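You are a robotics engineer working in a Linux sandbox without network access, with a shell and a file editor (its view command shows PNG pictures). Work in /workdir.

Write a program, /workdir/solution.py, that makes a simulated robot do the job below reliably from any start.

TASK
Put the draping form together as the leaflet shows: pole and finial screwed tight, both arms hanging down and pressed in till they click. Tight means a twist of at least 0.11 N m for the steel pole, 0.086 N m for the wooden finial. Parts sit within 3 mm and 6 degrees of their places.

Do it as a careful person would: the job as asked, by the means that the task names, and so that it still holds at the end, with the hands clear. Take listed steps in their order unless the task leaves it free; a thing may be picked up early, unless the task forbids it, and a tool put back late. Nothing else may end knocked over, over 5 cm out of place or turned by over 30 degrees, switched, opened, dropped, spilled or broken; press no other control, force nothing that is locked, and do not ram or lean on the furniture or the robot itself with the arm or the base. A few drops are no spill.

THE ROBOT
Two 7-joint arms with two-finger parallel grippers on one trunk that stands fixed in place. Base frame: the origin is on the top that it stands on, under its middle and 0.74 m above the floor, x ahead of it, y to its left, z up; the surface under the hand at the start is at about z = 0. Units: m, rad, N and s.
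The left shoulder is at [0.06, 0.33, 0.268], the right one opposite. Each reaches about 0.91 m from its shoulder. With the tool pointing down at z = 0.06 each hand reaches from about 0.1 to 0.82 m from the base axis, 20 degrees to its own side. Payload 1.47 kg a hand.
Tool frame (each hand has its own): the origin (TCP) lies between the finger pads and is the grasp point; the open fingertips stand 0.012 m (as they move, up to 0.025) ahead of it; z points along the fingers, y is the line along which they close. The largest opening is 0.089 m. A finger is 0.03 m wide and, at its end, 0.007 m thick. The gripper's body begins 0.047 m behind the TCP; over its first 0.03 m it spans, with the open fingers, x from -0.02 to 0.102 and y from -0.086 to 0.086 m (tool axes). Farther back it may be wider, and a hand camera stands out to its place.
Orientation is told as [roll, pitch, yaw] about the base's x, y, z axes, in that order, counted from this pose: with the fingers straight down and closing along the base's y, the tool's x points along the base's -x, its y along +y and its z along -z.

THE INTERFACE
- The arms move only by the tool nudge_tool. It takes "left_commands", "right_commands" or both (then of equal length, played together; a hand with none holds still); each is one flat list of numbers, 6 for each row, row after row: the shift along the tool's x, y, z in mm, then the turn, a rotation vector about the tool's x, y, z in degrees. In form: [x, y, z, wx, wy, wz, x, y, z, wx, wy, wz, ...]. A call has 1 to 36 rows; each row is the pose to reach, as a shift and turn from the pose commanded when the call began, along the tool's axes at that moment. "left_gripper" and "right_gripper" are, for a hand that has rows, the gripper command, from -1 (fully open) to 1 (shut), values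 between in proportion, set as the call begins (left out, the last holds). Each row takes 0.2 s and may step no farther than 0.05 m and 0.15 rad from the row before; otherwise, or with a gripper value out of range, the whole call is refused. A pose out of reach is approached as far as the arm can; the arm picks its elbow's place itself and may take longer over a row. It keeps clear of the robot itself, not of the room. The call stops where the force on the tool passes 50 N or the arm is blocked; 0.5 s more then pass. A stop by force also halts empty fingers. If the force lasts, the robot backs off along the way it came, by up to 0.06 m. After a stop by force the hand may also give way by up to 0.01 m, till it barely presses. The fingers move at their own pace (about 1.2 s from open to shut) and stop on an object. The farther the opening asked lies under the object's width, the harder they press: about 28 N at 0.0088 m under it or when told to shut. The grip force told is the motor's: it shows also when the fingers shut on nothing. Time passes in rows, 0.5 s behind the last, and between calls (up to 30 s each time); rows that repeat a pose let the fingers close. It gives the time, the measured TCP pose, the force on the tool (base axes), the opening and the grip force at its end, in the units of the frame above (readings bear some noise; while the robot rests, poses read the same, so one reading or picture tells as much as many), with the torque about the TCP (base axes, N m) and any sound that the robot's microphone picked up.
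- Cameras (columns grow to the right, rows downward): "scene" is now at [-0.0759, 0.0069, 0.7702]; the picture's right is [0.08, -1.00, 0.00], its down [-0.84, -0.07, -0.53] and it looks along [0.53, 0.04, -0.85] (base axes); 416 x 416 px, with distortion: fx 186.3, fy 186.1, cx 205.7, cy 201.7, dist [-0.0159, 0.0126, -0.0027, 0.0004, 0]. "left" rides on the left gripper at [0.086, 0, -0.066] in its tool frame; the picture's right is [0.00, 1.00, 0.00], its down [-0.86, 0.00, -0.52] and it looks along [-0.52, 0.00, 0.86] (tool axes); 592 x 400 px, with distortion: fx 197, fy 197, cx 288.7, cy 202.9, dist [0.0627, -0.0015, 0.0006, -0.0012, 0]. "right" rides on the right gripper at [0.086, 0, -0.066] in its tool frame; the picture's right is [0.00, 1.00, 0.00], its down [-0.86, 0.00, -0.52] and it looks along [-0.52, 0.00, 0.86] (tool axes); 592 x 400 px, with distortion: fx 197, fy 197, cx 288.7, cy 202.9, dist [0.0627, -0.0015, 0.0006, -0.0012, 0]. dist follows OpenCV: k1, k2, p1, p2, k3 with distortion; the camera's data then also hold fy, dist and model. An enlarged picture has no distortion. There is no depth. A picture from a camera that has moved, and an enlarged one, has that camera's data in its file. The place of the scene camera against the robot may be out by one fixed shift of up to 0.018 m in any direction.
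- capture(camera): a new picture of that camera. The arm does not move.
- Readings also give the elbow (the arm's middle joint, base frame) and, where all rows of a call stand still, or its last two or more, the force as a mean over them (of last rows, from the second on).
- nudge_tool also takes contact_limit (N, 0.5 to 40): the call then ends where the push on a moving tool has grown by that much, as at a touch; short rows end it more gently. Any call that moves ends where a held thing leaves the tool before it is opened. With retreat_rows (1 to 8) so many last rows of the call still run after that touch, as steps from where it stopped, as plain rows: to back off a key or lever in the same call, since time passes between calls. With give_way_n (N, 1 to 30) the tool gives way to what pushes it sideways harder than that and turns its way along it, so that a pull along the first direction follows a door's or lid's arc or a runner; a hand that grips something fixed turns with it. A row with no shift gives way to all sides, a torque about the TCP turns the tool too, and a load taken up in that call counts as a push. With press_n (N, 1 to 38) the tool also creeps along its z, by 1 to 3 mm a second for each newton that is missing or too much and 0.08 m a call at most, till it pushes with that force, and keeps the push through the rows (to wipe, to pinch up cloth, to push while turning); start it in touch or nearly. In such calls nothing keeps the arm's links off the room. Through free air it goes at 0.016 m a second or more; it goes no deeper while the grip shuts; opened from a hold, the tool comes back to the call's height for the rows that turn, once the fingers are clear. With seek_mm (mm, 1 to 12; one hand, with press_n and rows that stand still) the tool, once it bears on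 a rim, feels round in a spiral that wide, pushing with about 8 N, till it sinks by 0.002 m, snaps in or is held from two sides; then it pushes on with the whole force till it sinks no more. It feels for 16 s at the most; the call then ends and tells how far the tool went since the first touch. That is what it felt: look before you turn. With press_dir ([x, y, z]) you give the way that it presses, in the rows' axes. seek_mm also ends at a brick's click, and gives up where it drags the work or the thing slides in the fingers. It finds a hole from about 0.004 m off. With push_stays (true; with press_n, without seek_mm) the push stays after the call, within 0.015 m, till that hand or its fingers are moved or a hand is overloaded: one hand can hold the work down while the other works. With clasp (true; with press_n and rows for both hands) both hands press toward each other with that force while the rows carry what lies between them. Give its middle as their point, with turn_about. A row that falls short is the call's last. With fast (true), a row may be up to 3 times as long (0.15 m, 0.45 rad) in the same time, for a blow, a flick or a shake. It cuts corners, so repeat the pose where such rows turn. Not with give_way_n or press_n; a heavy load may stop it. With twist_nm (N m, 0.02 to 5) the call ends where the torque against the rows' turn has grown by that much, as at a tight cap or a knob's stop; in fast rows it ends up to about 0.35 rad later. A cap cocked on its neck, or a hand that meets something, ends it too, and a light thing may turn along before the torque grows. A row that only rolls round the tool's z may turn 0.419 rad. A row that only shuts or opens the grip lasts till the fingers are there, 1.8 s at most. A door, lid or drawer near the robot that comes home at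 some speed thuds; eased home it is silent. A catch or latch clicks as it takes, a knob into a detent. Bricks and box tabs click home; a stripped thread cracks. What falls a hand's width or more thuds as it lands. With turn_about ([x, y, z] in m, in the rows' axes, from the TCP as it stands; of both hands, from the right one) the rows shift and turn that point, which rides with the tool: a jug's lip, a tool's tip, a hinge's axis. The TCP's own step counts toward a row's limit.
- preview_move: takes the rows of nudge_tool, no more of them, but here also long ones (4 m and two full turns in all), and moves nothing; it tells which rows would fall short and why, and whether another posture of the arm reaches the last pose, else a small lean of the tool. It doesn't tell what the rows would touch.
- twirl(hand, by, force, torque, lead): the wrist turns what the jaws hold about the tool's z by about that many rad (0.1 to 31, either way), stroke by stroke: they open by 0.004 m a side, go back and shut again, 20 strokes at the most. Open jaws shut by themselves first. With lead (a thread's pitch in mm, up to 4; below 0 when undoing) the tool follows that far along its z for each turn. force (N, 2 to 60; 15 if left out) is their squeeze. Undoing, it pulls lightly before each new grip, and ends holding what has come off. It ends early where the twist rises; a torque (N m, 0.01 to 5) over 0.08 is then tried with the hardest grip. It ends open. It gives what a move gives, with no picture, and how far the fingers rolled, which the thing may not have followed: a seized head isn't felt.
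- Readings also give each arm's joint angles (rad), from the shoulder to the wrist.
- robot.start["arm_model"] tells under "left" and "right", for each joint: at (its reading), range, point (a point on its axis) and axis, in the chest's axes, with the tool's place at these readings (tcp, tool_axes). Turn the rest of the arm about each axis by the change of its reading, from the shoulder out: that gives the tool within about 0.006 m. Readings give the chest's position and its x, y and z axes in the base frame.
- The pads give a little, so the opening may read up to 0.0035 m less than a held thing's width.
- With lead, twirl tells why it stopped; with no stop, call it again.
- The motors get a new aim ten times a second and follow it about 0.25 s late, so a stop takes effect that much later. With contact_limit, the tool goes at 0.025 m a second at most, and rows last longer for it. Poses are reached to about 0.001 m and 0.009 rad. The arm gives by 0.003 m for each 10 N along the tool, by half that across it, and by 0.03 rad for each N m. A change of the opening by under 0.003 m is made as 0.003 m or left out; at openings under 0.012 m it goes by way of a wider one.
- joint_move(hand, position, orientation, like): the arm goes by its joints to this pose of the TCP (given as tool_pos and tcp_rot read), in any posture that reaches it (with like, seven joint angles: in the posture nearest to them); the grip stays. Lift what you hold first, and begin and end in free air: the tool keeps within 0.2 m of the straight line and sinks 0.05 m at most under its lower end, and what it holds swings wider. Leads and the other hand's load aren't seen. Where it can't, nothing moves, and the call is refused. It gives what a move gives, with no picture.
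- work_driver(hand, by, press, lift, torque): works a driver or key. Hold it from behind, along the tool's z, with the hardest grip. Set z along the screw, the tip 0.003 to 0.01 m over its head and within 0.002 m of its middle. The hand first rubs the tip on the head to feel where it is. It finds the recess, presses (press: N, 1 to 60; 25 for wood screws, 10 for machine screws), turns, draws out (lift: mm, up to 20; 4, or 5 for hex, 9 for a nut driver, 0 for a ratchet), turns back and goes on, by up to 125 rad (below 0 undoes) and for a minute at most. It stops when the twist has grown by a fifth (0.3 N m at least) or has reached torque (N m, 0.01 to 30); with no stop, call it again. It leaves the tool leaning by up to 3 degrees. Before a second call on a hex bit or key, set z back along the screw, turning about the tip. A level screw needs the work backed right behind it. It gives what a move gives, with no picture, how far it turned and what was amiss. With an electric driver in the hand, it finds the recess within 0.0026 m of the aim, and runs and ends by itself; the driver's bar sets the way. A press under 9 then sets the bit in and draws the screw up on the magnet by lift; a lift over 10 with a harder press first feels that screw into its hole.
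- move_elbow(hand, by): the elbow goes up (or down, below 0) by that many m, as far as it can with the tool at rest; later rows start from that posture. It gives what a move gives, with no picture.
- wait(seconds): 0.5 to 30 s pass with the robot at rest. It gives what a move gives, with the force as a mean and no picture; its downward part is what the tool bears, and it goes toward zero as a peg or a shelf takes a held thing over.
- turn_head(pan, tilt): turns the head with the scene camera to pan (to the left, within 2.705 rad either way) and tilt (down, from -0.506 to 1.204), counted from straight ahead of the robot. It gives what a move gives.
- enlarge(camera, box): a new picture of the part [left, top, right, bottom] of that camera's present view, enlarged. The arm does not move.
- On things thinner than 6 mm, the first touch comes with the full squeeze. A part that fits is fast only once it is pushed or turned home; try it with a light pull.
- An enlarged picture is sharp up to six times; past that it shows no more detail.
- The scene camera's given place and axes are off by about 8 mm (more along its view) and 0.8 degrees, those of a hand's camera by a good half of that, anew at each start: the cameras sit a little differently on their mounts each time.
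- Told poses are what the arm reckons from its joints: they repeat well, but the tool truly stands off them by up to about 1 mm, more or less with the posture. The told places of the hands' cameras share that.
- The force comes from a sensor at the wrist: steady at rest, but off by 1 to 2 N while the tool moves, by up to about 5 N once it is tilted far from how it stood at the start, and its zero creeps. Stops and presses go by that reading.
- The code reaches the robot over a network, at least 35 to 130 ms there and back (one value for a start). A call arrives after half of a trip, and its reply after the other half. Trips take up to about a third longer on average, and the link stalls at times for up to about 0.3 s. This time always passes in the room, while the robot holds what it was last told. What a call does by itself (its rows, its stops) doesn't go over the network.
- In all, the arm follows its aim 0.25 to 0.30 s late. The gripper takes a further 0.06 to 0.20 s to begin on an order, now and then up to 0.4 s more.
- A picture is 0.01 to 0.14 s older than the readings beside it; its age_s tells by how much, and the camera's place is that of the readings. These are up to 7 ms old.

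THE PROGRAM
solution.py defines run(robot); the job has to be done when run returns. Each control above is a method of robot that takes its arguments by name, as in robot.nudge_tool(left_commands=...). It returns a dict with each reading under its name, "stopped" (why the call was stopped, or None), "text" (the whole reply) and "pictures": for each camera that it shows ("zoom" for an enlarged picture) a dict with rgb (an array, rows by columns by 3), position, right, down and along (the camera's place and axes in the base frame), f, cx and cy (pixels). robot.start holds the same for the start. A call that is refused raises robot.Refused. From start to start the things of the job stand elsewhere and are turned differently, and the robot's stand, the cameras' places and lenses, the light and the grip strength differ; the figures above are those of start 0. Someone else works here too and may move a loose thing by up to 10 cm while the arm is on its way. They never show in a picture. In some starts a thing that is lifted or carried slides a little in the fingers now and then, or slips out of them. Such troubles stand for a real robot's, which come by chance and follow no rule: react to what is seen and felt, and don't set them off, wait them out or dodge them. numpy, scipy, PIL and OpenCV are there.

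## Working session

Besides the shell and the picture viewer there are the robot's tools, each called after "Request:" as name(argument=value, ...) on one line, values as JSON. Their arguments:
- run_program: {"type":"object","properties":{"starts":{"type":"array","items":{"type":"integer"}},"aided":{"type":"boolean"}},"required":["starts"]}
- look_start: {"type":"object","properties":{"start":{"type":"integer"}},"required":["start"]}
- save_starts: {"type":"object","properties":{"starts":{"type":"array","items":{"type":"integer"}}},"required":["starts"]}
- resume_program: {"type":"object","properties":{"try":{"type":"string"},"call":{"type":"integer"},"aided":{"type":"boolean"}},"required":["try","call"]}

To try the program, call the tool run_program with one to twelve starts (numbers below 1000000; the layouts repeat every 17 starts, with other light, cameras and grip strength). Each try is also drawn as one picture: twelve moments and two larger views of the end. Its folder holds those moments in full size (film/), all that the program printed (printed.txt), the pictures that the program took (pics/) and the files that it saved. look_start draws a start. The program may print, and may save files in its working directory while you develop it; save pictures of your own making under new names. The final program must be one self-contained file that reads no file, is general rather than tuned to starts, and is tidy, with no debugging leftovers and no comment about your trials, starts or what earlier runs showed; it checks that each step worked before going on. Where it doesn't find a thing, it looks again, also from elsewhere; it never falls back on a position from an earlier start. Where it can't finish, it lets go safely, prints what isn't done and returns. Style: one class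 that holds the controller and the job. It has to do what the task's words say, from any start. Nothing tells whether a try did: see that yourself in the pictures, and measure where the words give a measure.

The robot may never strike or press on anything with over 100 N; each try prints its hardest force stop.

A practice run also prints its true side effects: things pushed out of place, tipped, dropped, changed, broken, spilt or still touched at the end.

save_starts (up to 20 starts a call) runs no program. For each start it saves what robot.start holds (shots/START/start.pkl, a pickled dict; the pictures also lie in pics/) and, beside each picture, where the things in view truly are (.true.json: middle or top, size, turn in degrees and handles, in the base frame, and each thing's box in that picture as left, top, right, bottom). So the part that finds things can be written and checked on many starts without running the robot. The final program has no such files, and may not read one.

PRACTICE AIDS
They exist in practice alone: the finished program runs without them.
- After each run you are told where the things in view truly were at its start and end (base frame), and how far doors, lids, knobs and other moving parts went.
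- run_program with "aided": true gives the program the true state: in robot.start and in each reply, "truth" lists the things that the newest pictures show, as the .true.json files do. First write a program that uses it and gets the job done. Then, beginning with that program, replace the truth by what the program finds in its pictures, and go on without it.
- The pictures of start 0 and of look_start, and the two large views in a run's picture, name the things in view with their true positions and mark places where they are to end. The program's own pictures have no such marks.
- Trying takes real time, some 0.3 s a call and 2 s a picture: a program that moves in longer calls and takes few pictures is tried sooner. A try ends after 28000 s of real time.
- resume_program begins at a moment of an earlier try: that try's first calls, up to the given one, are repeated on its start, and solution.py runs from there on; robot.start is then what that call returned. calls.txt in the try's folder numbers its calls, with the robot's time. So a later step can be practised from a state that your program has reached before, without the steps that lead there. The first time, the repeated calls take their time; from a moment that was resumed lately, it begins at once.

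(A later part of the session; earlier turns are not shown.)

```bash
cd /workdir; cat src/00_head.py src/05_shapes.py src/07_parts.py src/10_class.py
```

```text
"""Puts the draping form together: pole, pincushion, cage, torso, neck plate, finial and both arms."""
from types import SimpleNamespace

import cv2
import numpy as np
from scipy import ndimage
from scipy.spatial.transform import Rotation

HANDS = ('left', 'right')
OTHER = {'left': 'right', 'right': 'left'}
X, Y, Z = np.eye(3)
DEG = np.pi / 180
MM = 1e-3
FULL_OPENING = 0.089
PLAY = 0.012


# Poses are 4 x 4 matrices; lengths are in metres and angles in radians.

def unit(vector):
    vector = np.asarray(vector, float)
    return vector / np.maximum(np.linalg.norm(vector, axis=-1, keepdims=True), 1e-12)


def shift(*offset):
    pose = np.eye(4)
    pose[:3, 3] = offset[0] if len(offset) == 1 else offset
    return pose


def turn(rotation_vector):
    pose = np.eye(4)
    pose[:3, :3] = Rotation.from_rotvec(np.array(rotation_vector, float)).as_matrix()
    return pose


def frame(origin, z_axis, y_hint):
    """The pose with this origin and z axis whose y axis lies nearest to the hint."""
    pose = shift(origin)
    pose[:3, 2] = unit(z_axis)
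    pose[:3, 0] = unit(np.cross(y_hint, pose[:3, 2]))
    pose[:3, 1] = np.cross(pose[:3, 2], pose[:3, 0])
    return pose


def inverse(pose):
    return np.linalg.inv(pose)


def place(pose, points):
    return np.asarray(points, float) @ pose[:3, :3].T + pose[:3, 3]


def rotation_vector(pose):
    return Rotation.from_matrix(pose[..., :3, :3]).as_rotvec()


def heading(angle):
    return np.array([np.cos(angle), np.sin(angle), 0.0])


def bearing(vector):
    return float(np.arctan2(vector[1], vector[0]))


def roll_pitch_yaw(pose):
    yaw = bearing(pose[:3, 0])
    rest = turn(-Z * yaw) @ pose
    return [bearing((rest[1, 1], -rest[1, 2])), bearing((rest[0, 0], -rest[2, 0])), yaw]


def angle_between(first, second):
    return float(np.arccos(np.clip(unit(first) @ unit(second), -1, 1)))


def blend(first, second, share):
    """The pose that share of the straight way from the first pose to the second."""
    step = inverse(first) @ second
    return first @ shift(step[:3, 3] * share) @ turn(rotation_vector(step) * share)


def cylinder(low, high, radius, pose=np.eye(4)):
    """A solid for collision checks: its pose, half sizes and the rounding of its upright edges."""
    return pose @ shift(0, 0, (low + high) / 2), (0, 0, (high - low) / 2), radius


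def box(low, high, pose=np.eye(4)):
    low, high = np.array(low, float), np.array(high, float)
    return pose @ shift((low + high) / 2), tuple((high - low) / 2), 0


def fingertip_reach(opening):
    """How far the fingertips stand ahead of the TCP; they swing forward as they close."""
    return 0.012 + 0.055 * (np.sqrt(1 - ((opening / 2 - 0.009) / 0.055) ** 2) - 0.764)


FINGERS_DOWN = np.diag([-1.0, 1.0, -1.0, 1.0])
HAND_CAMERA = frame((0.086, 0, -0.066), (-0.5183, 0, 0.8552), (-0.8552, 0, -0.5183))

# The right arm as balls (link, x, y, z, radius), stretched upward and counted from its shoulder.
ARM_BALLS = np.array([
    (0, 0, 0, -.24, .064), (0, 0, 0, -.16, .052), (1, 0, 0, -.08, .052), (1, 0, 0, 0, .06), (1, 0, .05, 0, .055),
    (2, 0, .097, 0, .058), (2, 0, .097, .06, .052), (2, 0, .095, .125, .056), (2, 0, .05, .135, .048),
    (2, 0, 0, .15, .052), (3, .005, 0, .22, .05), (3, .0525, 0, .293, .058), (4, .0525, -.075, .293, .056),
    (4, .015, -.08, .345, .05), (4, -.025, -.07, .39, .053), (4, -.025, 0, .41, .052), (5, -.025, 0, .47, .048),
    (5, -.025, -.005, .525, .048), (5, -.025, -.05, .575, .041), (5, -.025, -.06, .6355, .042),
    (6, -.025, 0, .6355, .047), (6, -.065, 0, .655, .05), (6, -.101, 0, .635, .047), (6, -.101, 0, .69, .045)])

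# The gripper's body, camera and fittings as balls (x, y, z, radius) in the tool frame.
HAND_BALLS = np.array(
    [(0, y, -.067, .027) for y in (-.028, 0, .028)] + [(0, y, -.098, .033) for y in (-.022, .022)]
    + [(0, y, -.132, .038) for y in (-.014, .014)] + [(0, y, -.165, .04) for y in (-.012, .012)]
    + [(.091, 0, -.08, .019), (.07, 0, -.096, .011), (.05, 0, -.11, .012)]
    + [(-.044, y, z, .015) for y in (-.008, .008) for z in (-.088, -.107)])

# The post that carries the head.
POST = [cylinder(0, .09, .055), box((-.16, -.036, .08), (.062, .036, .11)),
        box((-.018, -.018, 0), (.018, .018, .66), shift(0, 0, .1) @ turn(-Y * 13.5 * DEG)),
        box((-.22, -.08, .68), (-.04, .08, .86))]



def loft(rings, crease=30 * DEG):
    """A skin over closed rings of points: its triangles, and its edges with the normals on either side."""
    rings = np.asarray(rings, float)
    after = np.roll(rings, -1, axis=1)
    normals = unit(np.cross(after[1:] - rings[:-1], rings[1:] - after[:-1]))
    triangles = np.concatenate([np.stack([rings[:-1], after[:-1], after[1:]], 2),
                                np.stack([rings[:-1], after[1:], rings[1:]], 2)]).reshape(-1, 3, 3)
    edges = np.concatenate([np.stack([rings[1:-1], after[1:-1], normals[:-1], normals[1:]], 2),
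                            np.stack([rings[:-1], rings[1:], np.roll(normals, 1, axis=1), normals], 2)]).reshape(-1, 4, 3)
    return SimpleNamespace(triangles=triangles, edges=edges,
                           sharp=(edges[:, 2] * edges[:, 3]).sum(axis=1) < np.cos(crease))


def lathe(profile, pose=np.eye(4), sides=32, crease=30 * DEG):
    """A turned shape from (radius, height) pairs in mm, listed from the bottom outward and up."""
    angles = np.arange(sides) * 2 * np.pi / sides
    return loft([place(pose, np.c_[radius * np.cos(angles), radius * np.sin(angles), np.full(sides, height)] * MM)
                 for radius, height in profile], crease)


def slab(low, high, pose=np.eye(4)):
    """A box between two corners given in mm."""
    corners = np.array([(low[0], low[1]), (high[0], low[1]), (high[0], high[1]), (low[0], high[1])], float)
    middle = np.tile(corners.mean(axis=0), (4, 1))
    return loft([place(pose, np.c_[ring, np.full(4, height)] * MM)
                 for ring, height in ((middle, low[2]), (corners, low[2]), (corners, high[2]), (middle, high[2]))])


def joined(*skins):
    return SimpleNamespace(**{field: np.concatenate([getattr(skin, field) for skin in skins])
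                              for field in ('triangles', 'edges', 'sharp')})


def moved(skin, pose):
    edges = np.concatenate([place(pose, skin.edges[:, :2]), skin.edges[:, 2:] @ pose[:3, :3].T], axis=1)
    return SimpleNamespace(triangles=place(pose, skin.triangles), edges=edges, sharp=skin.sharp)


def rod(start, end, radius):
    start, end = np.array(start, float), np.array(end, float)
    length = np.linalg.norm(end - start)
    return lathe([(radius, 0), (radius, length)], frame(start * MM, end - start, (.3, 1, 0)), sides=6, crease=np.pi)


def hoop(radius, height, across, upward, sides=32):
    angles = np.arange(10) * np.pi / 4
    return lathe(np.c_[radius + across * np.cos(angles), height + upward * np.sin(angles)], sides=sides, crease=np.pi)


def torso_body():
    """The torso's skin: oval sections with the bust on the side of -y."""
    angles = np.arange(36) * np.pi / 18
    rings = []
    for z, width, depth in (
            (0, 0, 0), (0, 55.8, 39.4), (20, 57.7, 40.7), (40, 54.2, 37.9), (60, 48.1, 33.3), (85, 39.8, 27.1),
            (100, 40.1, 27.8), (120, 44.5, 31), (131, 46.9, 32.6), (142, 48.8, 34.2), (153, 50.2, 34.9),
            (165, 51.7, 32.9), (185, 52.3, 26.4), (200, 50.8, 21.5), (209, 39, 18.6), (215, 24.6, 18.4),
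            (221, 18, 17.9), (230, 17.3, 17.3), (245.3, 17, 17), (245.3, 0, 0)):
        x, y = width * np.cos(angles), depth * np.sin(angles)
        bust = 12.6 * np.exp(-((np.abs(x) - 20.2) / 14.75) ** 2 - ((z - 142.7) / 17.55) ** 2)
        rings.append(np.c_[x, y - bust * (y < 0), np.full(len(x), z)] * MM)
    return loft(rings, 50 * DEG)


def circle_of_balls(count, distance, height, radius):
    return [(*(distance * heading(2 * np.pi * index / count) + height * Z), radius) for index in range(count)]


def part(skins, solids, balls=(), colour='steel', grain=3, rests=(np.eye(4),), period=360):
    """A thing: its looks, its solids for keeping clear of it, and balls round it for when it is carried.

    The grain is how finely it is searched for, in mm. It can come to rest in the attitudes of rests, and
    upright it looks the same again after a turn by the period, in degrees."""
    skin = joined(*skins)
    points = np.unique(skin.triangles.reshape(-1, 3).round(4), axis=0)
    first, second, third = skin.triangles.transpose(1, 0, 2)
    areas = np.linalg.norm(np.cross(second - first, third - first), axis=1)
    random = np.random.default_rng(0)
    chosen = skin.triangles[random.choice(len(areas), 48, p=areas / areas.sum())]
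    middle = (points.min(axis=0) + points.max(axis=0)) / 2
    return SimpleNamespace(
        skin=skin, solids=solids, balls=balls, colour=colour, grain=grain * MM, rests=rests, period=period * DEG,
        points=points, middle=middle, radius=np.linalg.norm(points - middle, axis=1).max(),
        samples=np.einsum('nk,nka->na', random.dirichlet((1, 1, 1), 48), chosen))


def tipped(*angles):
    return [turn(Y * angle * DEG) for angle in angles]


# Colours as the logarithms of red over green, blue over green and green, less those of the table; and their spreads.
COLOURS = {
    'table': ((0, 0, -.1), (.055, .035, .45)), 'linen': ((.21, -.28, .1), (.11, .06, .45)),
    'paper': ((.21, -.14, .35), (.055, .04, .3)), 'wood': ((.47, -.36, -.55), (.12, .14, .55)),
    'brass': ((.44, -1.15, -.1), (.14, .28, .7)), 'velvet': ((1.05, 0, -.85), (.25, .13, .5)),
    'iron': ((.15, -.1, -1), (.07, .06, .4)), 'steel': ((.1, -.06, -.4), (.1, .07, .7))}

TABLE_SIZE = np.array([1.4, 0.85])
LEAN = shift(0, -.0965, .007) @ turn(-X * 30 * DEG)
SOCKETS = [turn(Z * side) @ frame((.064, 0, .186), -X, Y) for side in (0, np.pi)]
LIMB = shift(0, 0, -.0129) @ turn(Y * 86.8 * DEG)
PARTS = {
    'foot': part(
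        [lathe([(0, 0), (69.5, 0), (69.5, 6.5), (46.3, 13.6), (20.6, 18.4), (18.3, 22.2), (15.1, 29.7), (0, 29.7)],
               sides=48, crease=50 * DEG), lathe([(4, 29.7), (4, 39), (3, 42.5), (0, 42.5)], sides=16, crease=50 * DEG)],
        [cylinder(0, .012, .07), cylinder(0, .018, .05), cylinder(0, .043, .02)], colour='iron', grain=5, period=0),
    'pole': part(
        [lathe([(0, 0), (12.4, 0), (12.4, 15), (7.5, 15), (7.5, 124.5), (5, 124.5), (5, 202.8), (3.5, 205.3), (0, 205.3)],
               sides=24, crease=50 * DEG)],
        [cylinder(0, .015, .0125), cylinder(0, .125, .0075), cylinder(0, .206, .005)],
        [(0, 0, .01, .014)] + [(0, 0, z, .009) for z in np.arange(.035, .2, .02)], rests=tipped(0, 92.3), period=0),
    'ring': part(
        [lathe([(9, 7), (9, 0), (27.1, 0), (27.1, 7), (9, 7)]), hoop(18.1, 13.4, 9.4, 10.9)],
        [cylinder(0, .024, .0275)], circle_of_balls(8, .016, .012, .013), 'velvet', rests=tipped(0, 180), period=0),
    'cage': part(
        [lathe([(5.6, 70), (5.6, 62.2), (12.1, 62.2), (12.1, 78), (6.8, 78), (5.6, 76.8), (5.6, 70)],
               sides=24, crease=40 * DEG),
         hoop(46.6, 57.5, 2, 2), hoop(56.8, 1.9, 2, 2)]
        + [rod(inner * heading(angle) + high * Z, outer * heading(angle) + low * Z, 1.9)
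           for angle in np.arange(6) * np.pi / 3
           for inner, high, outer, low in ((11, 66.2, 46.6, 57.5), (46.6, 57.5, 56.8, 1.9))],
        [cylinder(0, .03, .059), cylinder(0, .062, .053), cylinder(0, .078, .0125)],
        circle_of_balls(10, .041, .014, .02) + circle_of_balls(8, .033, .046, .02), period=60),
    'plate': part(
        [lathe([(3.5, 4), (3.5, 0), (18.6, 0), (16.5, 8.3), (15.8, 9), (4.1, 9), (3.5, 8.4), (3.5, 4)], crease=35 * DEG)],
        [cylinder(0, .009, .0187)], circle_of_balls(6, .012, .005, .008), 'brass', 2, tipped(0, 180), 0),
    'finial': part(
        [lathe([(3.4, 8), (3.4, 1), (4.1, 0), (9, 0), (9.6, .6), (7, 10.1), (12, 16), (13.55, 23.1), (11.6, 31.1),
                (7, 35.5), (3.85, 38.6), (2, 41.3), (0, 41.8)], crease=42 * DEG)],
        [cylinder(0, .042, .007), cylinder(0, .01, .0096), cylinder(.014, .034, .0136)],
        [(0, 0, .006, .011), (0, 0, .025, .017)], 'wood', 2, tipped(0, 80, 133), 0),
    'torso': part(
        [torso_body(), lathe([(2.9, 245.3), (2.9, 260.5), (1.6, 262), (0, 262)], sides=12, crease=60 * DEG)]
        + [lathe([(0, 8), (4.25, 8), (4.25, 1), (5, 0), (13.6, 0), (14.2, 2), (16.5, 8), (16.5, 22)], socket)
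           for socket in SOCKETS],
        [(shift(0, 0, .03), (.017, 0, .03), .041), (shift(0, 0, .09), (.014, 0, .03), .033),
         (shift(0, -.005, .145), (.014, 0, .027), .041), (shift(0, 0, .191), (.042, 0, .02), .028),
         cylinder(.2, .246, .0185), cylinder(.24, .262, .003)],
        [(x, 0, z, radius) for side in (-1, 1) for x, z, radius in (
            (side * .02, .04, .042), (side * .012, .09, .033), (side * .015, .14, .045), (side * .04, .187, .03))]
        + [(0, 0, .232, .023)] + [(1.7 * x, y, z, r) for x, y, z, r in circle_of_balls(8, .024, .014, .018)],
        'linen', 6, [turn(X * angle * DEG) for angle in (0, -92.5, 88.4)]),
    'arm': part(
        [lathe([(0, -169), (6.85, -169), (9.6, -130), (10.75, -105), (10.5, -85), (12.05, -45), (13.2, -15), (13.4, 2),
                (12.8, 5.5), (11.5, 9), (7.9, 13.2), (4.3, 15.2), (0, 15.9)], LIMB, sides=24, crease=50 * DEG),
         lathe([(10.8, -4.1), (10.8, 0), (4, 0), (4, 7.7), (2.8, 9.1), (0, 9.1)], sides=20, crease=50 * DEG)],
        [cylinder(-.085, .016, .0133, LIMB), cylinder(-.169, -.085, .011, LIMB), cylinder(-.004, .009, .006)],
        [(*place(LIMB, (0, 0, z)), .014) for z in np.linspace(-.16, .003, 9)] + [(0, 0, .003, .008)], 'linen', 5,
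        [turn(Y * -2.1 * DEG) @ turn(X * roll * DEG) @ turn(Y * 3.2 * DEG) for roll in (-30, 30)]),
    'block': part([slab((-60, -35, 0), (60, 35, 16))],
                  [box((-.06, -.035, 0), (.06, .035, .0145)), box((-.04, -.01, 0), (.045, .01, .03))],
                  colour='wood', grain=4, period=180),
    'leaflet': part([slab((-210, 0, 0), (210, 4, 297), LEAN), slab((-210, -90, 0), (210, 96, 3))],
                    [box((-.215, -.008, -.01), (.215, .02, .3), LEAN), box((-.215, -.02, 0), (.215, .1, .13))],
                    colour='paper', grain=14),
    'outline': SimpleNamespace(solids=[cylinder(0, .39, .072), cylinder(0, .47, .02)]),
}
THINGS = ('foot', 'leaflet', 'torso', 'block', 'pole', 'cage', 'ring', 'finial', 'plate', 'arm 1', 'arm 2')
ORDER = ('pole', 'ring', 'cage', 'torso', 'plate', 'finial', 'arm 1', 'arm 2')
TOP_HEAVY = ('pole', 'torso')
VANTAGES = (('scene', None), ('left', (.2, .08, 0)), ('left', (.25, .32, 0)), ('left', (.45, .1, 0)),
            ('right', (.2, -.15, 0)), ('right', (.45, -.25, 0)))

# Where a part that lies on its side is held to tip it up: height along its axis, width, and depth behind the fingertips.
TIPPING = {'finial': (.023, .027, .006), 'pole': (.08, .015, .005), 'ring': (.012, .054, .008), 'plate': (.004, .036, .005),
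           'torso': (.245, .037, .01)}

AROUND = np.arange(24) * np.pi / 12


def grip(height, width, depth, tilt=0, aside=0, turns=AROUND, penalty=0, at=np.eye(4), moves=()):
    """Ways to hold a thing, from all the sides in turns, at a point that lies depth behind the fingertips.

    The hand leans by tilt, camera up if that is positive; aside moves the point along the pads to their lower edge.
    Moves are changes of pose that the hand has to be able to make from there."""
    tool = shift(0, 0, height) @ FINGERS_DOWN @ turn(Y * tilt * DEG) @ shift(
        aside * np.sign(tilt), 0, depth - fingertip_reach(width))
    return SimpleNamespace(tools=np.array([at @ turn(Z * angle) @ tool for angle in turns]), width=width, penalty=penalty,
                           moves=moves)


GRIPS = {
    'pole': [grip(.2053, .010, .038)],
    'collar': [grip(.0105, .025, .005, tilt, .009) for tilt in (-42, -52, 60, 72)],
    'ring': [grip(.012, .054, .006, -41, .006), grip(.012, .054, .006, 61, .004)],
    'cage': [grip(.0735, .024, .0045, tilt, .008, AROUND[::4]) for tilt in (35, -35, 50)],
    'torso': [grip(.2453, .034, .022)] + [grip(.235, .034, .010, tilt, .004, penalty=1) for tilt in (30, -30)],
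    'plate': [grip(.009, .036, .0075)] + [grip(.0045, .036, .001, tilt, .011, penalty=8) for tilt in (25, -25, 40, -40)],
    'finial': [grip(.023, .027, .015)],
    'stop': [grip(.187, 0, 0, side * tilt, -.015 * (tilt < 90), [np.pi * (side < 0)],
                  at=turn(Z * angle) @ shift(.049, 0, 0))
             for tilt in (50, 70, 90) for side in (1, -1) for angle in AROUND if abs(np.sin(angle)) > 0.7],
    'neck': [grip(.2453 - abs(tilt) * 6e-5, .037, .011, tilt, turns=np.array([-90, 90]) * DEG + skew * DEG,
                  penalty=abs(skew) / 15)
             for tilt in (0, 30, -30, 55, -55, 80, -80) for skew in (0, 15, -15, 30, -30)],
    'shoulder': [grip(-.003, .026, .007, side * tilt, -.005 * np.cos(tilt * DEG), [np.pi * (side < 0)], (90 - tilt) / 20,
                      at=frame((0, 0, -.0129), X, Y)) for tilt in (90, 70, 50) for side in (1, -1)],
    'limb': [grip(0, .023, .008, turns=[0], at=shift(place(LIMB, (0, 0, -.08))))],
}

# For a disc that lies upside down: how one hand picks it up, and how the other takes it over from the far side.
TURNOVERS = {'ring': (grip(.012, .054, .009, at=shift(0, 0, .024) @ turn(X * np.pi)),
                      grip(.012, .054, .009, turns=[np.pi / 2])),
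             'plate': (grip(.009, .036, .0075, at=shift(0, 0, .009) @ turn(X * np.pi)),
                       grip(.009, .036, .0075, turns=[np.pi / 2]))}

POLE_SHOULDER = 0.1095
THREADS = {'pole': 0.0034, 'finial': 0.006}

# For each part of the stack: what it sits on and how high, and how far above its seat it meets that part's tip.
SEATS = {'pole': ('foot', .030, .0125), 'ring': ('pole', .015, .1903), 'cage': ('pole', .0623, .0808),
         'torso': ('pole', .1403, .065), 'plate': ('torso', .2453, .0167), 'finial': ('torso', .2543, .0077)}



class Setback(Exception):
    """A step did not work out as it should."""


class DrapingFormJob:
    """Sees, plans and moves both arms to put the draping form together."""

    def __init__(self, robot):
        self.robot = robot
        self.now = {key: value for key, value in robot.start.items() if key != 'pictures'}
        self.random = np.random.default_rng(0)
        self.arms = {hand: self.read_arm(hand) for hand in HANDS}
        self.aims = {hand: self.tool(hand) for hand in HANDS}
        self.mounts = {camera: np.eye(4) for camera in (*HANDS, 'scene')}
        self.lenses = dict(robot.start['pictures'])
        self.things = {}
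        self.form = ['foot']
        self.held = {hand: None for hand in HANDS}
        self.girths = {hand: 0.0 for hand in HANDS}
        self.table = np.eye(4)
        self.walls = []
        self.lost = set()
        self.dropped = set()
        self.overviews = {}
        self.hints = {hand: self.joints(hand) for hand in HANDS}
        self.pressing = None
        self.trim = np.zeros(3)
        self.berths = {hand: (self.tool(hand), self.joints(hand)) for hand in HANDS}
        self.shunned = {hand: [] for hand in HANDS}

    def note(self, *words):
        pass

    @staticmethod
    def kind(name):
        return PARTS[name.split()[0]]
```

```bash
cd /workdir; cat src/35_finding.py
```

```text
    # ---- Finding things ----

    @staticmethod
    def likeness(view, colour):
        """How near each pixel comes to a colour, from 0 to 1. The bluest part of the picture is taken for the table."""
        if not hasattr(view, 'tints'):
            red, green, blue = np.log(cv2.GaussianBlur(view.rgb.astype(np.float32), (0, 0), 0.8) + 4).transpose(2, 0, 1)
            tints = np.dstack([red - green, blue - green, green])
            view.tints = tints - np.median(tints[blue - red >= np.percentile(blue - red, 75)], axis=0)
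        middle, spread = np.array(COLOURS[colour], np.float32)
        return 1 / (1 + ((((view.tints - middle) / spread) ** 2).sum(axis=2) / 5) ** 3)

    def sample(self, view, image, points, outside=0.0):
        """The values of an image of this view where these points of the room appear."""
        spots = self.pixels(view.lens, place(inverse(self.eye(view)), points)).clip(-9, 9999)
        return ndimage.map_coordinates(image, np.moveaxis(spots, -1, 0)[::-1], order=0, cval=outside)

    def covered(self, view, names=()):
        """The part of a picture that the robot or one of the named things takes up."""
        mask, inward = np.zeros(view.rgb.shape[:2], np.uint8), inverse(self.eye(view))
        ball = unit(np.random.default_rng(0).normal(size=(150, 3)))
        clouds = [centre + radius * ball for centre, radius in zip(*view.balls)]
        for cloud in clouds + [place(self.things[name], self.kind(name).points) for name in names]:
            cloud = place(inward, cloud)
            if cloud[:, 2].min() > 0.02:
                cv2.fillConvexPoly(mask, cv2.convexHull(self.pixels(view.lens, cloud).astype(np.int32)), 1)
        return mask > 0

    def find_table(self, view):
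        """Finds the table's top. The room's walls run along its far edge and its right one."""
        votes = np.where(self.covered(view), 0, (self.likeness(view, 'table') > 0.5) - 0.15).astype(np.float32)
        steps = np.arange(-1.3, 1.3, 0.01)
        grid = np.dstack([*np.meshgrid(steps, steps), np.zeros((len(steps),) * 2)])
        best = -np.inf
        for angle in np.arange(-140, -39, 1.5) * DEG:
            sums = cv2.boxFilter(self.sample(view, votes, place(turn(Z * angle), grid)), -1,
                                 tuple(np.rint(TABLE_SIZE / 0.01).astype(int).tolist()), borderType=cv2.BORDER_CONSTANT)
            if sums.max() > best:
                best, self.table = sums.max(), turn(Z * angle) @ shift(grid.reshape(-1, 3)[sums.argmax()])
        right, far = TABLE_SIZE / 2
        self.walls = [box((-2, far, 0), (2, 2, 2), self.table), box((right + 0.05, -2, 0), (2, 2, 2), self.table)]

    def on_table(self, spots, margin=0.0):
        return (np.abs(place(inverse(self.table), spots)[..., :2]) < TABLE_SIZE / 2 - margin).all(axis=-1)

    def attitudes(self, name):
        """All the ways in which a thing can rest on the table with its middle over the origin; the torso begins upright."""
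        kind, poses = self.kind(name), []
        for rest in kind.rests[:1] if name == 'torso' and name not in self.dropped else kind.rests:
            span = kind.period if abs(rest[2, 2]) > 0.999 else 2 * np.pi
            reach = np.linalg.norm(place(rest, kind.points - kind.middle)[:, :2], axis=1).max()
            count = int(span * reach / (2.5 * kind.grain)) + 1
            poses += [self.resting(name, turn(Z * span * index / count) @ rest, np.zeros(3)) for index in range(count)]
        return poses

    def colour_map(self, view, name, scale):
        """Where a picture looks like a thing; what is known to be something else is left undecided.

        Bare steel has little colour of its own, so it has to stand out from what is round it as well."""
        colour = self.kind(name).colour
        likeness = self.likeness(view, colour)
        if colour == 'steel':
            around = cv2.medianBlur(view.rgb, 2 * int(np.clip(0.02 * scale, 2, 60)) + 1)
            step = np.log(cv2.GaussianBlur(view.rgb.astype(np.float32), (0, 0), 0.8) + 4) - np.log(around + np.float32(4))
            likeness *= 1 - np.exp(-((step[..., 0] - step[..., 2]) / 0.13) ** 2 - (step[..., 1] / 0.22) ** 2)
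        others = [other for other, pose in self.things.items() if pose is not None and other != name
                  and self.kind(other).colour in (colour, 'paper') and self.kind(other).colour != 'steel']
        return np.where(self.covered(view, others), 0.2, likeness).astype(np.float32)

    def placements(self, view, name, colours, spots, blur):
        """Poses at these spots of the table in which a thing matches the colours and the edges, the best first."""
        kind, inward, found = self.kind(name), inverse(self.eye(view)), []
        soft = cv2.GaussianBlur(cv2.dilate(colours, np.ones((int(blur) + 1,) * 2)), (0, 0), blur / 2)
        wide = cv2.dilate(soft, np.ones((int(blur * (1 + 2 * kind.radius / kind.grain)),) * 2))
        for attitude in self.attitudes(name):
            left = spots[self.sample(view, wide, spots + place(attitude, kind.middle)) > 0.4]
            for number, least in ((3, 0.15), (12, 0.25), (48, 0.3)):
                shade = self.sample(view, soft, left[:, None] + place(attitude, kind.samples[:number]), 0.2).mean(axis=1)
                left, shade = left[shade > least], shade[shade > least]
            for _ in range(3):
                if not len(left):
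                    break
                best = left[shade.argmax()]
                near = np.linalg.norm(left - best, axis=1) < 0.08
                tried = np.flatnonzero(near)[np.argsort(-shade[near])[:200]]
                edge, share, normals = self.outline(view, kind.skin, inward @ shift(best) @ attitude, spacing=3 * blur)
                if len(edge) > 8:
                    ends = place(attitude, kind.skin.edges[edge, :2])
                    points = place(inward, (ends[:, 0] + share[:, None] * (ends[:, 1] - ends[:, 0]))[:, None] + left[tried])
                    contrast = self.contrast(view, self.pixels(view.lens, points), normals, blur)
                    merit = shade[tried] * np.minimum(contrast / 0.4, 1).mean(axis=0)
                    found.append((merit.max(), shift(left[tried[merit.argmax()]]) @ attitude))
                left, shade = left[~near], shade[~near]
        return [pose for _, pose in sorted(found, key=lambda item: -item[0])]

    def search(self, view, name, middle=(0.3, 0, 0), reach=0.75):
        """Guesses at where a thing lies within reach of a point of the table, the best first."""
        kind = self.kind(name)
        scale = view.lens[0, 0] / np.linalg.norm(self.eye(view)[:3, 3] - middle)
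        blur = float(np.clip(np.rint(0.6 * kind.grain * scale), 1, 12))
        colours = self.colour_map(view, name, scale)
        steps = np.arange(-reach, reach, kind.grain)
        spots = np.stack(np.meshgrid(steps + middle[0], steps + middle[1], [0]), -1).reshape(-1, 3)
        spots, guesses = spots[self.on_table(spots, 0 if name in self.dropped else 0.04)], []
        for pose in self.perches(view, name) or self.placements(view, name, colours, spots, blur):
            rivals = [guess for guess in guesses
                      if np.linalg.norm(place(guess.pose, kind.middle) - place(pose, kind.middle)) < 0.6 * kind.radius]
            if len(guesses) < 12 and len(rivals) < 4 and all(
                    np.linalg.norm(rotation_vector(inverse(rival.pose) @ pose)) > 0.5 for rival in rivals):
                guesses.append(self.loose_guess(name, pose))
        for guess in guesses:
            self.fit([view], [guess], [max(step * blur, 2.5) for step in (4, 2.5, 1.5, 0.8, 0)])
            guess.merit = guess.score * self.distinctness(view, guess, colours, blur) * self.likelihood(guess)
        return sorted(guesses, key=lambda guess: -guess.merit)

    def distinctness(self, view, guess, colours, blur):
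        """How much more a picture has a thing's colour within the guess's outline than just outside it."""
        kind, inward = self.kind(guess.names[0]), inverse(self.eye(view)) @ guess.pose
        mask = np.zeros(colours.shape, np.uint8)
        corners = self.pixels(view.lens, place(inward, kind.points)).clip(-9999, 9999)
        cv2.fillConvexPoly(mask, cv2.convexHull(corners.astype(np.int32)), 1)
        rim = cv2.dilate(mask, np.ones((int(8 * blur) + 1,) * 2)) > cv2.dilate(mask, np.ones((int(2 * blur) + 1,) * 2))
        inside = self.sample(view, cv2.dilate(colours, np.ones((3, 3))), place(guess.pose, kind.samples), 0.2).mean()
        return np.sqrt(max(inside - colours[rim].sum() / max(rim.sum(), 1), 0))

    @staticmethod
    def likelihood(guess):
        """Less than one for a part that lies otherwise than such parts are laid out."""
        return 1 if guess.names[0].split()[0] in ('arm', 'finial') or guess.pose[2, 2] > 0.99 else 0.8

    def perches(self, view, name):
        """The pose of the pole on a peg of its block, as a list that is empty unless the picture shows it there."""
        if name != 'pole' or self.things.get('block') is None:
            return []
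        pole = self.best_fit([view], [self.loose_guess(name, self.things['block'] @ shift(along, 0, .016))
                                      for along in (-.03, .03)], (14, 8, 4, 2.5))
        return [pole.pose] * int(pole.score > 0.5 and pole.count > 15)

    def loose_guess(self, name, pose):
        """A guess for a thing that rests on the table."""
        kind = self.kind(name)
        if name.startswith('arm'):
            pivot = shift(place(pose @ LIMB, (0, 0, -.075))) @ turn(Z * bearing((pose @ LIMB)[:3, 2]))
            return self.guess(name, pose, (5, 5, .3, 12, 0, 4), pivot=pivot)
        spread = (.3, 0, 0, 5 * (kind.period > 0)) if abs(pose[2, 2]) > 0.99 else (.5, 3, 3, 8)
        return self.guess(name, pose, (kind.grain / MM * 2,) * 2 + spread)

    def overview(self, vantage, scale=3):
        """A picture of the table from the head, or of a part of it from a hand held high; None if there is none."""
        if vantage not in self.overviews:
            camera, spot = vantage
            for hand in HANDS:
                if hand != camera:
                    self.park(hand)
            if spot is None:
                view = self.panorama(camera, [(x, y, z) for x in (0, .75) for y in (-.6, .6) for z in (0, .27)], scale)
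            else:
                lookouts = self.lookouts(np.array(spot), (.48, .54), np.array([62, 74, 86]) * DEG, AROUND)
                view = None if self.held[camera] else self.look_at(camera, np.array(spot), .25, lookouts, THINGS)
            self.overviews[vantage] = view
        return self.overviews[vantage]

    def locate(self, names):
        """Looks for things all over the table: from the head, and from the hands for as long as one is in doubt."""
        merits = dict.fromkeys(names, 0.35)
        self.things.update(dict.fromkeys(names))
        self.lost |= set(names)
        for vantage in VANTAGES:
            doubtful = [name for name in names if merits[name] < 0.6]
            view = self.overview(vantage) if doubtful else None
            for name in doubtful if view is not None else ():
                for guess in self.search(view, name)[:1]:
                    self.note('  located', vantage[0], name, guess.merit, guess.pose[:3, 3])
                    if guess.merit > merits[name]:
                        merits[name], self.things[name] = guess.merit, guess.pose
        self.lost -= set(names)

    def confirmed(self, view, name):
        """A thing's pose as fitted anew to a picture, and whether the picture agrees with it; None if it can't tell."""
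        guess = self.loose_guess(name, self.things[name])
        self.fit([view], [guess], (14, 8, 4, 2.5))
        return guess.pose, None if guess.count < 12 or 0.3 < guess.score < 0.55 else guess.score > 0.3

    def loose(self):
        return [name for name in THINGS if self.things.get(name) is not None and name not in self.form]

    def align_head(self):
        """Finds how the head's camera really sits, from the foot as a hand's camera has measured it."""
        view = self.overview(VANTAGES[0])
        for seen in self.search(view, 'foot', self.things['foot'][:3, 3], 0.07)[:1]:
            self.mounts['scene'] = inverse(view.told) @ shift((self.things['foot'] - seen.pose)[:3, 3]) @ self.eye(view)
            self.fit([view], [self.guess('foot', self.things['foot'], np.zeros(6))], camera='scene')

    def survey(self):
        """Finds the table and all that is on it, and checks the cameras against each other."""
        self.find_table(self.capture('scene'))
        self.lost, self.overviews = set(THINGS), {}
        for hand in HANDS:
            self.slide(hand, Z * max(0.45 - self.tool(hand)[2, 3], 0), step=0.04)
        self.call('turn_head', pan=0, tilt=1.0)
        self.lenses['scene'] = self.call('capture', camera='scene')['pictures']['scene']
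        self.locate(['foot'])
        if self.things['foot'] is None:
            raise Setback('the foot was not found')
        middle = self.things['foot'][:3, 3]
        view = self.look_from_near(middle, 0.16, 0, ['foot'])
        for guess in self.search(view, 'foot', middle, 0.07)[:1] if view is not None else ():
            self.things['foot'] = guess.pose
            self.align_head()
        self.locate(THINGS[1:])
        self.mark('located')
        if any(self.things[name] is None for name in ('leaflet', 'torso', 'pole', 'cage')):
            raise Setback('not all of the tall things were found')
        for hand in HANDS:
            self.calibrate(hand)
        self.align_head()
        self.locate(THINGS[1:])

    def refresh(self):
        """Checks in a new picture from the head that all is where it was, and looks for what is not."""
        self.overviews = {}
        view = self.overview(VANTAGES[0], scale=2)
        self.overviews = {}
        form = self.form_guess((6, 6, .5, 0, 0, 0))
        self.fit([view], [form])
        moved = [name for name in THINGS if name not in self.form and self.holder(name) is None
                 and (self.things[name] is None or self.confirmed(view, name)[1] is False)]
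        self.note('refresh', form.score, form.count, (form.pose - self.things['foot'])[:3, 3] / MM, moved)
        if form.count > 30 and form.score < 0.45:
            self.find_form()
        self.locate(moved)

    def find_form(self):
        stack = {name: self.things.pop(name) for name in self.form}
        self.locate(['foot'])
        found = self.things['foot']
        self.things.update(stack)
        if found is None:
            raise Setback('the foot was not found')
        self.move_form(found)
        view = 'torso' in self.form and self.look_from_near(place(self.things['torso'], 0.16 * Z), 0.1, 0, self.form)
        if view:
            self.look_at_torso(view.camera)

    def inspect(self, name):
        """Measures from close by, and from two sides, where a loose thing is and how it lies."""
        self.things[name] = None if self.things[name] is None else self.find_lying(name)
        if self.things[name] is None and name in self.dropped:
            self.things[name] = self.find_caught(name)
        if self.things[name] is None:
            self.dropped.add(name)
            raise Setback(f'the {name} was not found')

    def find_lying(self, name):
        """The pose of a thing on the table, near where it is thought to be; None if it is not there."""
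        kind, views, guesses = self.kind(name), [], []
        for reach in (0.12, 0.04):
            middle = place(self.things[name], kind.middle)
            view = self.look_from_near(middle, kind.radius, 0.8 * reach - 0.01, [name, 'block'], *views)
            if view is None:
                break
            if not views:
                self.update_neighbours(view, name)
            views.append(view)
            guesses += [guess for guess in self.search(view, name, middle * (1, 1, 0), reach)[:4] if guess.merit > 0.2]
            if not guesses:
                break
            self.things[name] = guesses[0].pose
        for guess in guesses:
            guess.spread[2] = 5 * MM if name in ('finial', 'pole') else guess.spread[2]
            room = self.distances(place(guess.pose, kind.points), self.scenery({name: None}))[:, :-1].min()
            if name in self.dropped and room < 0:
                guess.spread[2:5] = np.maximum(guess.spread[2:5], (5 * MM, 6 * DEG, 6 * DEG))
            self.fit(views, [guess], (30, 20, 14, 8, 4, 2.5))
        best = max((guess for guess in guesses if guess.count > 30), default=None,
                   key=lambda guess: (guess.score + guess.worst) * self.likelihood(guess))
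        best = best and self.polish(views, best)
        self.note('inspected', name, np.array([guess.score for guess in guesses] + [0]), best and best.worst, best and best.pose[:3, 3], best and best.pose[:3, 2])
        return best.pose if best is not None and best.worst > 0.4 else None

    def most_coloured(self, views, name, spots):
        """Of some points of the room, the one that has a part's colour in the most pictures."""
        kind, votes = self.kind(name), []
        for view in views:
            blur = 0.4 * kind.radius * view.lens[0, 0] / np.linalg.norm(self.eye(view)[:3, 3] - spots.mean(axis=0))
            votes.append(self.sample(view, cv2.GaussianBlur(self.likeness(view, kind.colour), (0, 0), blur), spots))
        return spots[np.sort(votes, axis=0)[-3:].prod(axis=0).argmax()]

    def views_of(self, spot, size, elevations=(25, 40, 55)):
        """Up to two close pictures of a spot on or near the form, from different sides."""
        views = []
        for _ in range(2):
            view = self.look_from_near(spot, size, 0.03, self.form, *views, elevations=elevations)
            views += [view] * (view is not None)
        return views

    def hiding_places(self, name):
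        """Pictures and guesses for a part that is not on the table: on its seat, or wherever its colour shows."""
        kind = self.kind(name)
        if name in SEATS and SEATS[name][0] in self.form:
            spot = place(self.seat(name), kind.middle)
            views = self.views_of(spot, kind.radius)
            yield views, [self.guess(name, self.seat(name) @ shift(0, 0, height) @ turn(Z * kind.period * share),
                                     (2, 2, 2, 1, 1, 5))
                          for height in (0, 0.003, 0.006) for share in np.arange(0, 1, 1 / (1 + 5 * (kind.period > 0)))]
            yield views, self.tumbled(name, views, spot)
        if name in ('ring', 'plate', 'finial'):
            points = np.concatenate([place(self.things[other], self.kind(other).points)
                                     for other in self.form + self.loose()
                                     if self.kind(other).colour not in (kind.colour, 'paper')])
            spot = self.most_coloured([view for view in map(self.overview, VANTAGES) if view is not None], name,
                                      self.random.normal(self.random.choice(points, 50000), kind.radius / 2))
            views = self.views_of(spot, kind.radius)
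            yield views, self.tumbled(name, views, spot)

    def tumbled(self, name, views, spot):
        """Guesses for a part in any attitude near a spot."""
        kind = self.kind(name)
        if views and kind.colour not in ('steel', 'linen'):
            spot = self.most_coloured(views, name, self.random.normal(spot, 0.012, (5000, 3)))
        return [self.guess(name, shift(spot) @ turn(Z * angle) @ turn(Y * tilt) @ shift(-kind.middle),
                           (4, 4, 4, 10, 10, 10))
                for tilt in AROUND[:13:2] for angle in AROUND[::3]]

    def find_caught(self, name):
        """The pose of a dropped part that is on its seat or is caught on something; None if none is seen."""
        kind = self.kind(name)
        for views, guesses in self.hiding_places(name):
            if len(views) == 2:
                best = self.best_fit(views, guesses, (30, 20, 14, 8, 4, 2.5))
                colour = min(self.sample(view, self.likeness(view, kind.colour), place(best.pose, kind.samples)).mean()
                             for view in views)
                self.note('caught', name, best.worst, best.count, colour, best.pose[:3, 3], best.pose[:3, 2])
                if best.worst > 0.42 and colour > 0.25:
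                    return best.pose
        return None

    def update_neighbours(self, view, name):
        """Takes from a close picture of one thing what it shows of the others."""
        for other in self.loose():
            pose, agreed = self.confirmed(view, other)
            if agreed and other != name:
                self.things[other] = pose
            elif (name, other) == ('pole', 'block'):
                for guess in self.search(view, other, pose[:3, 3], 0.12)[:1]:
                    self.things[other] = guess.pose if guess.merit > 0.5 else self.things[other]
```

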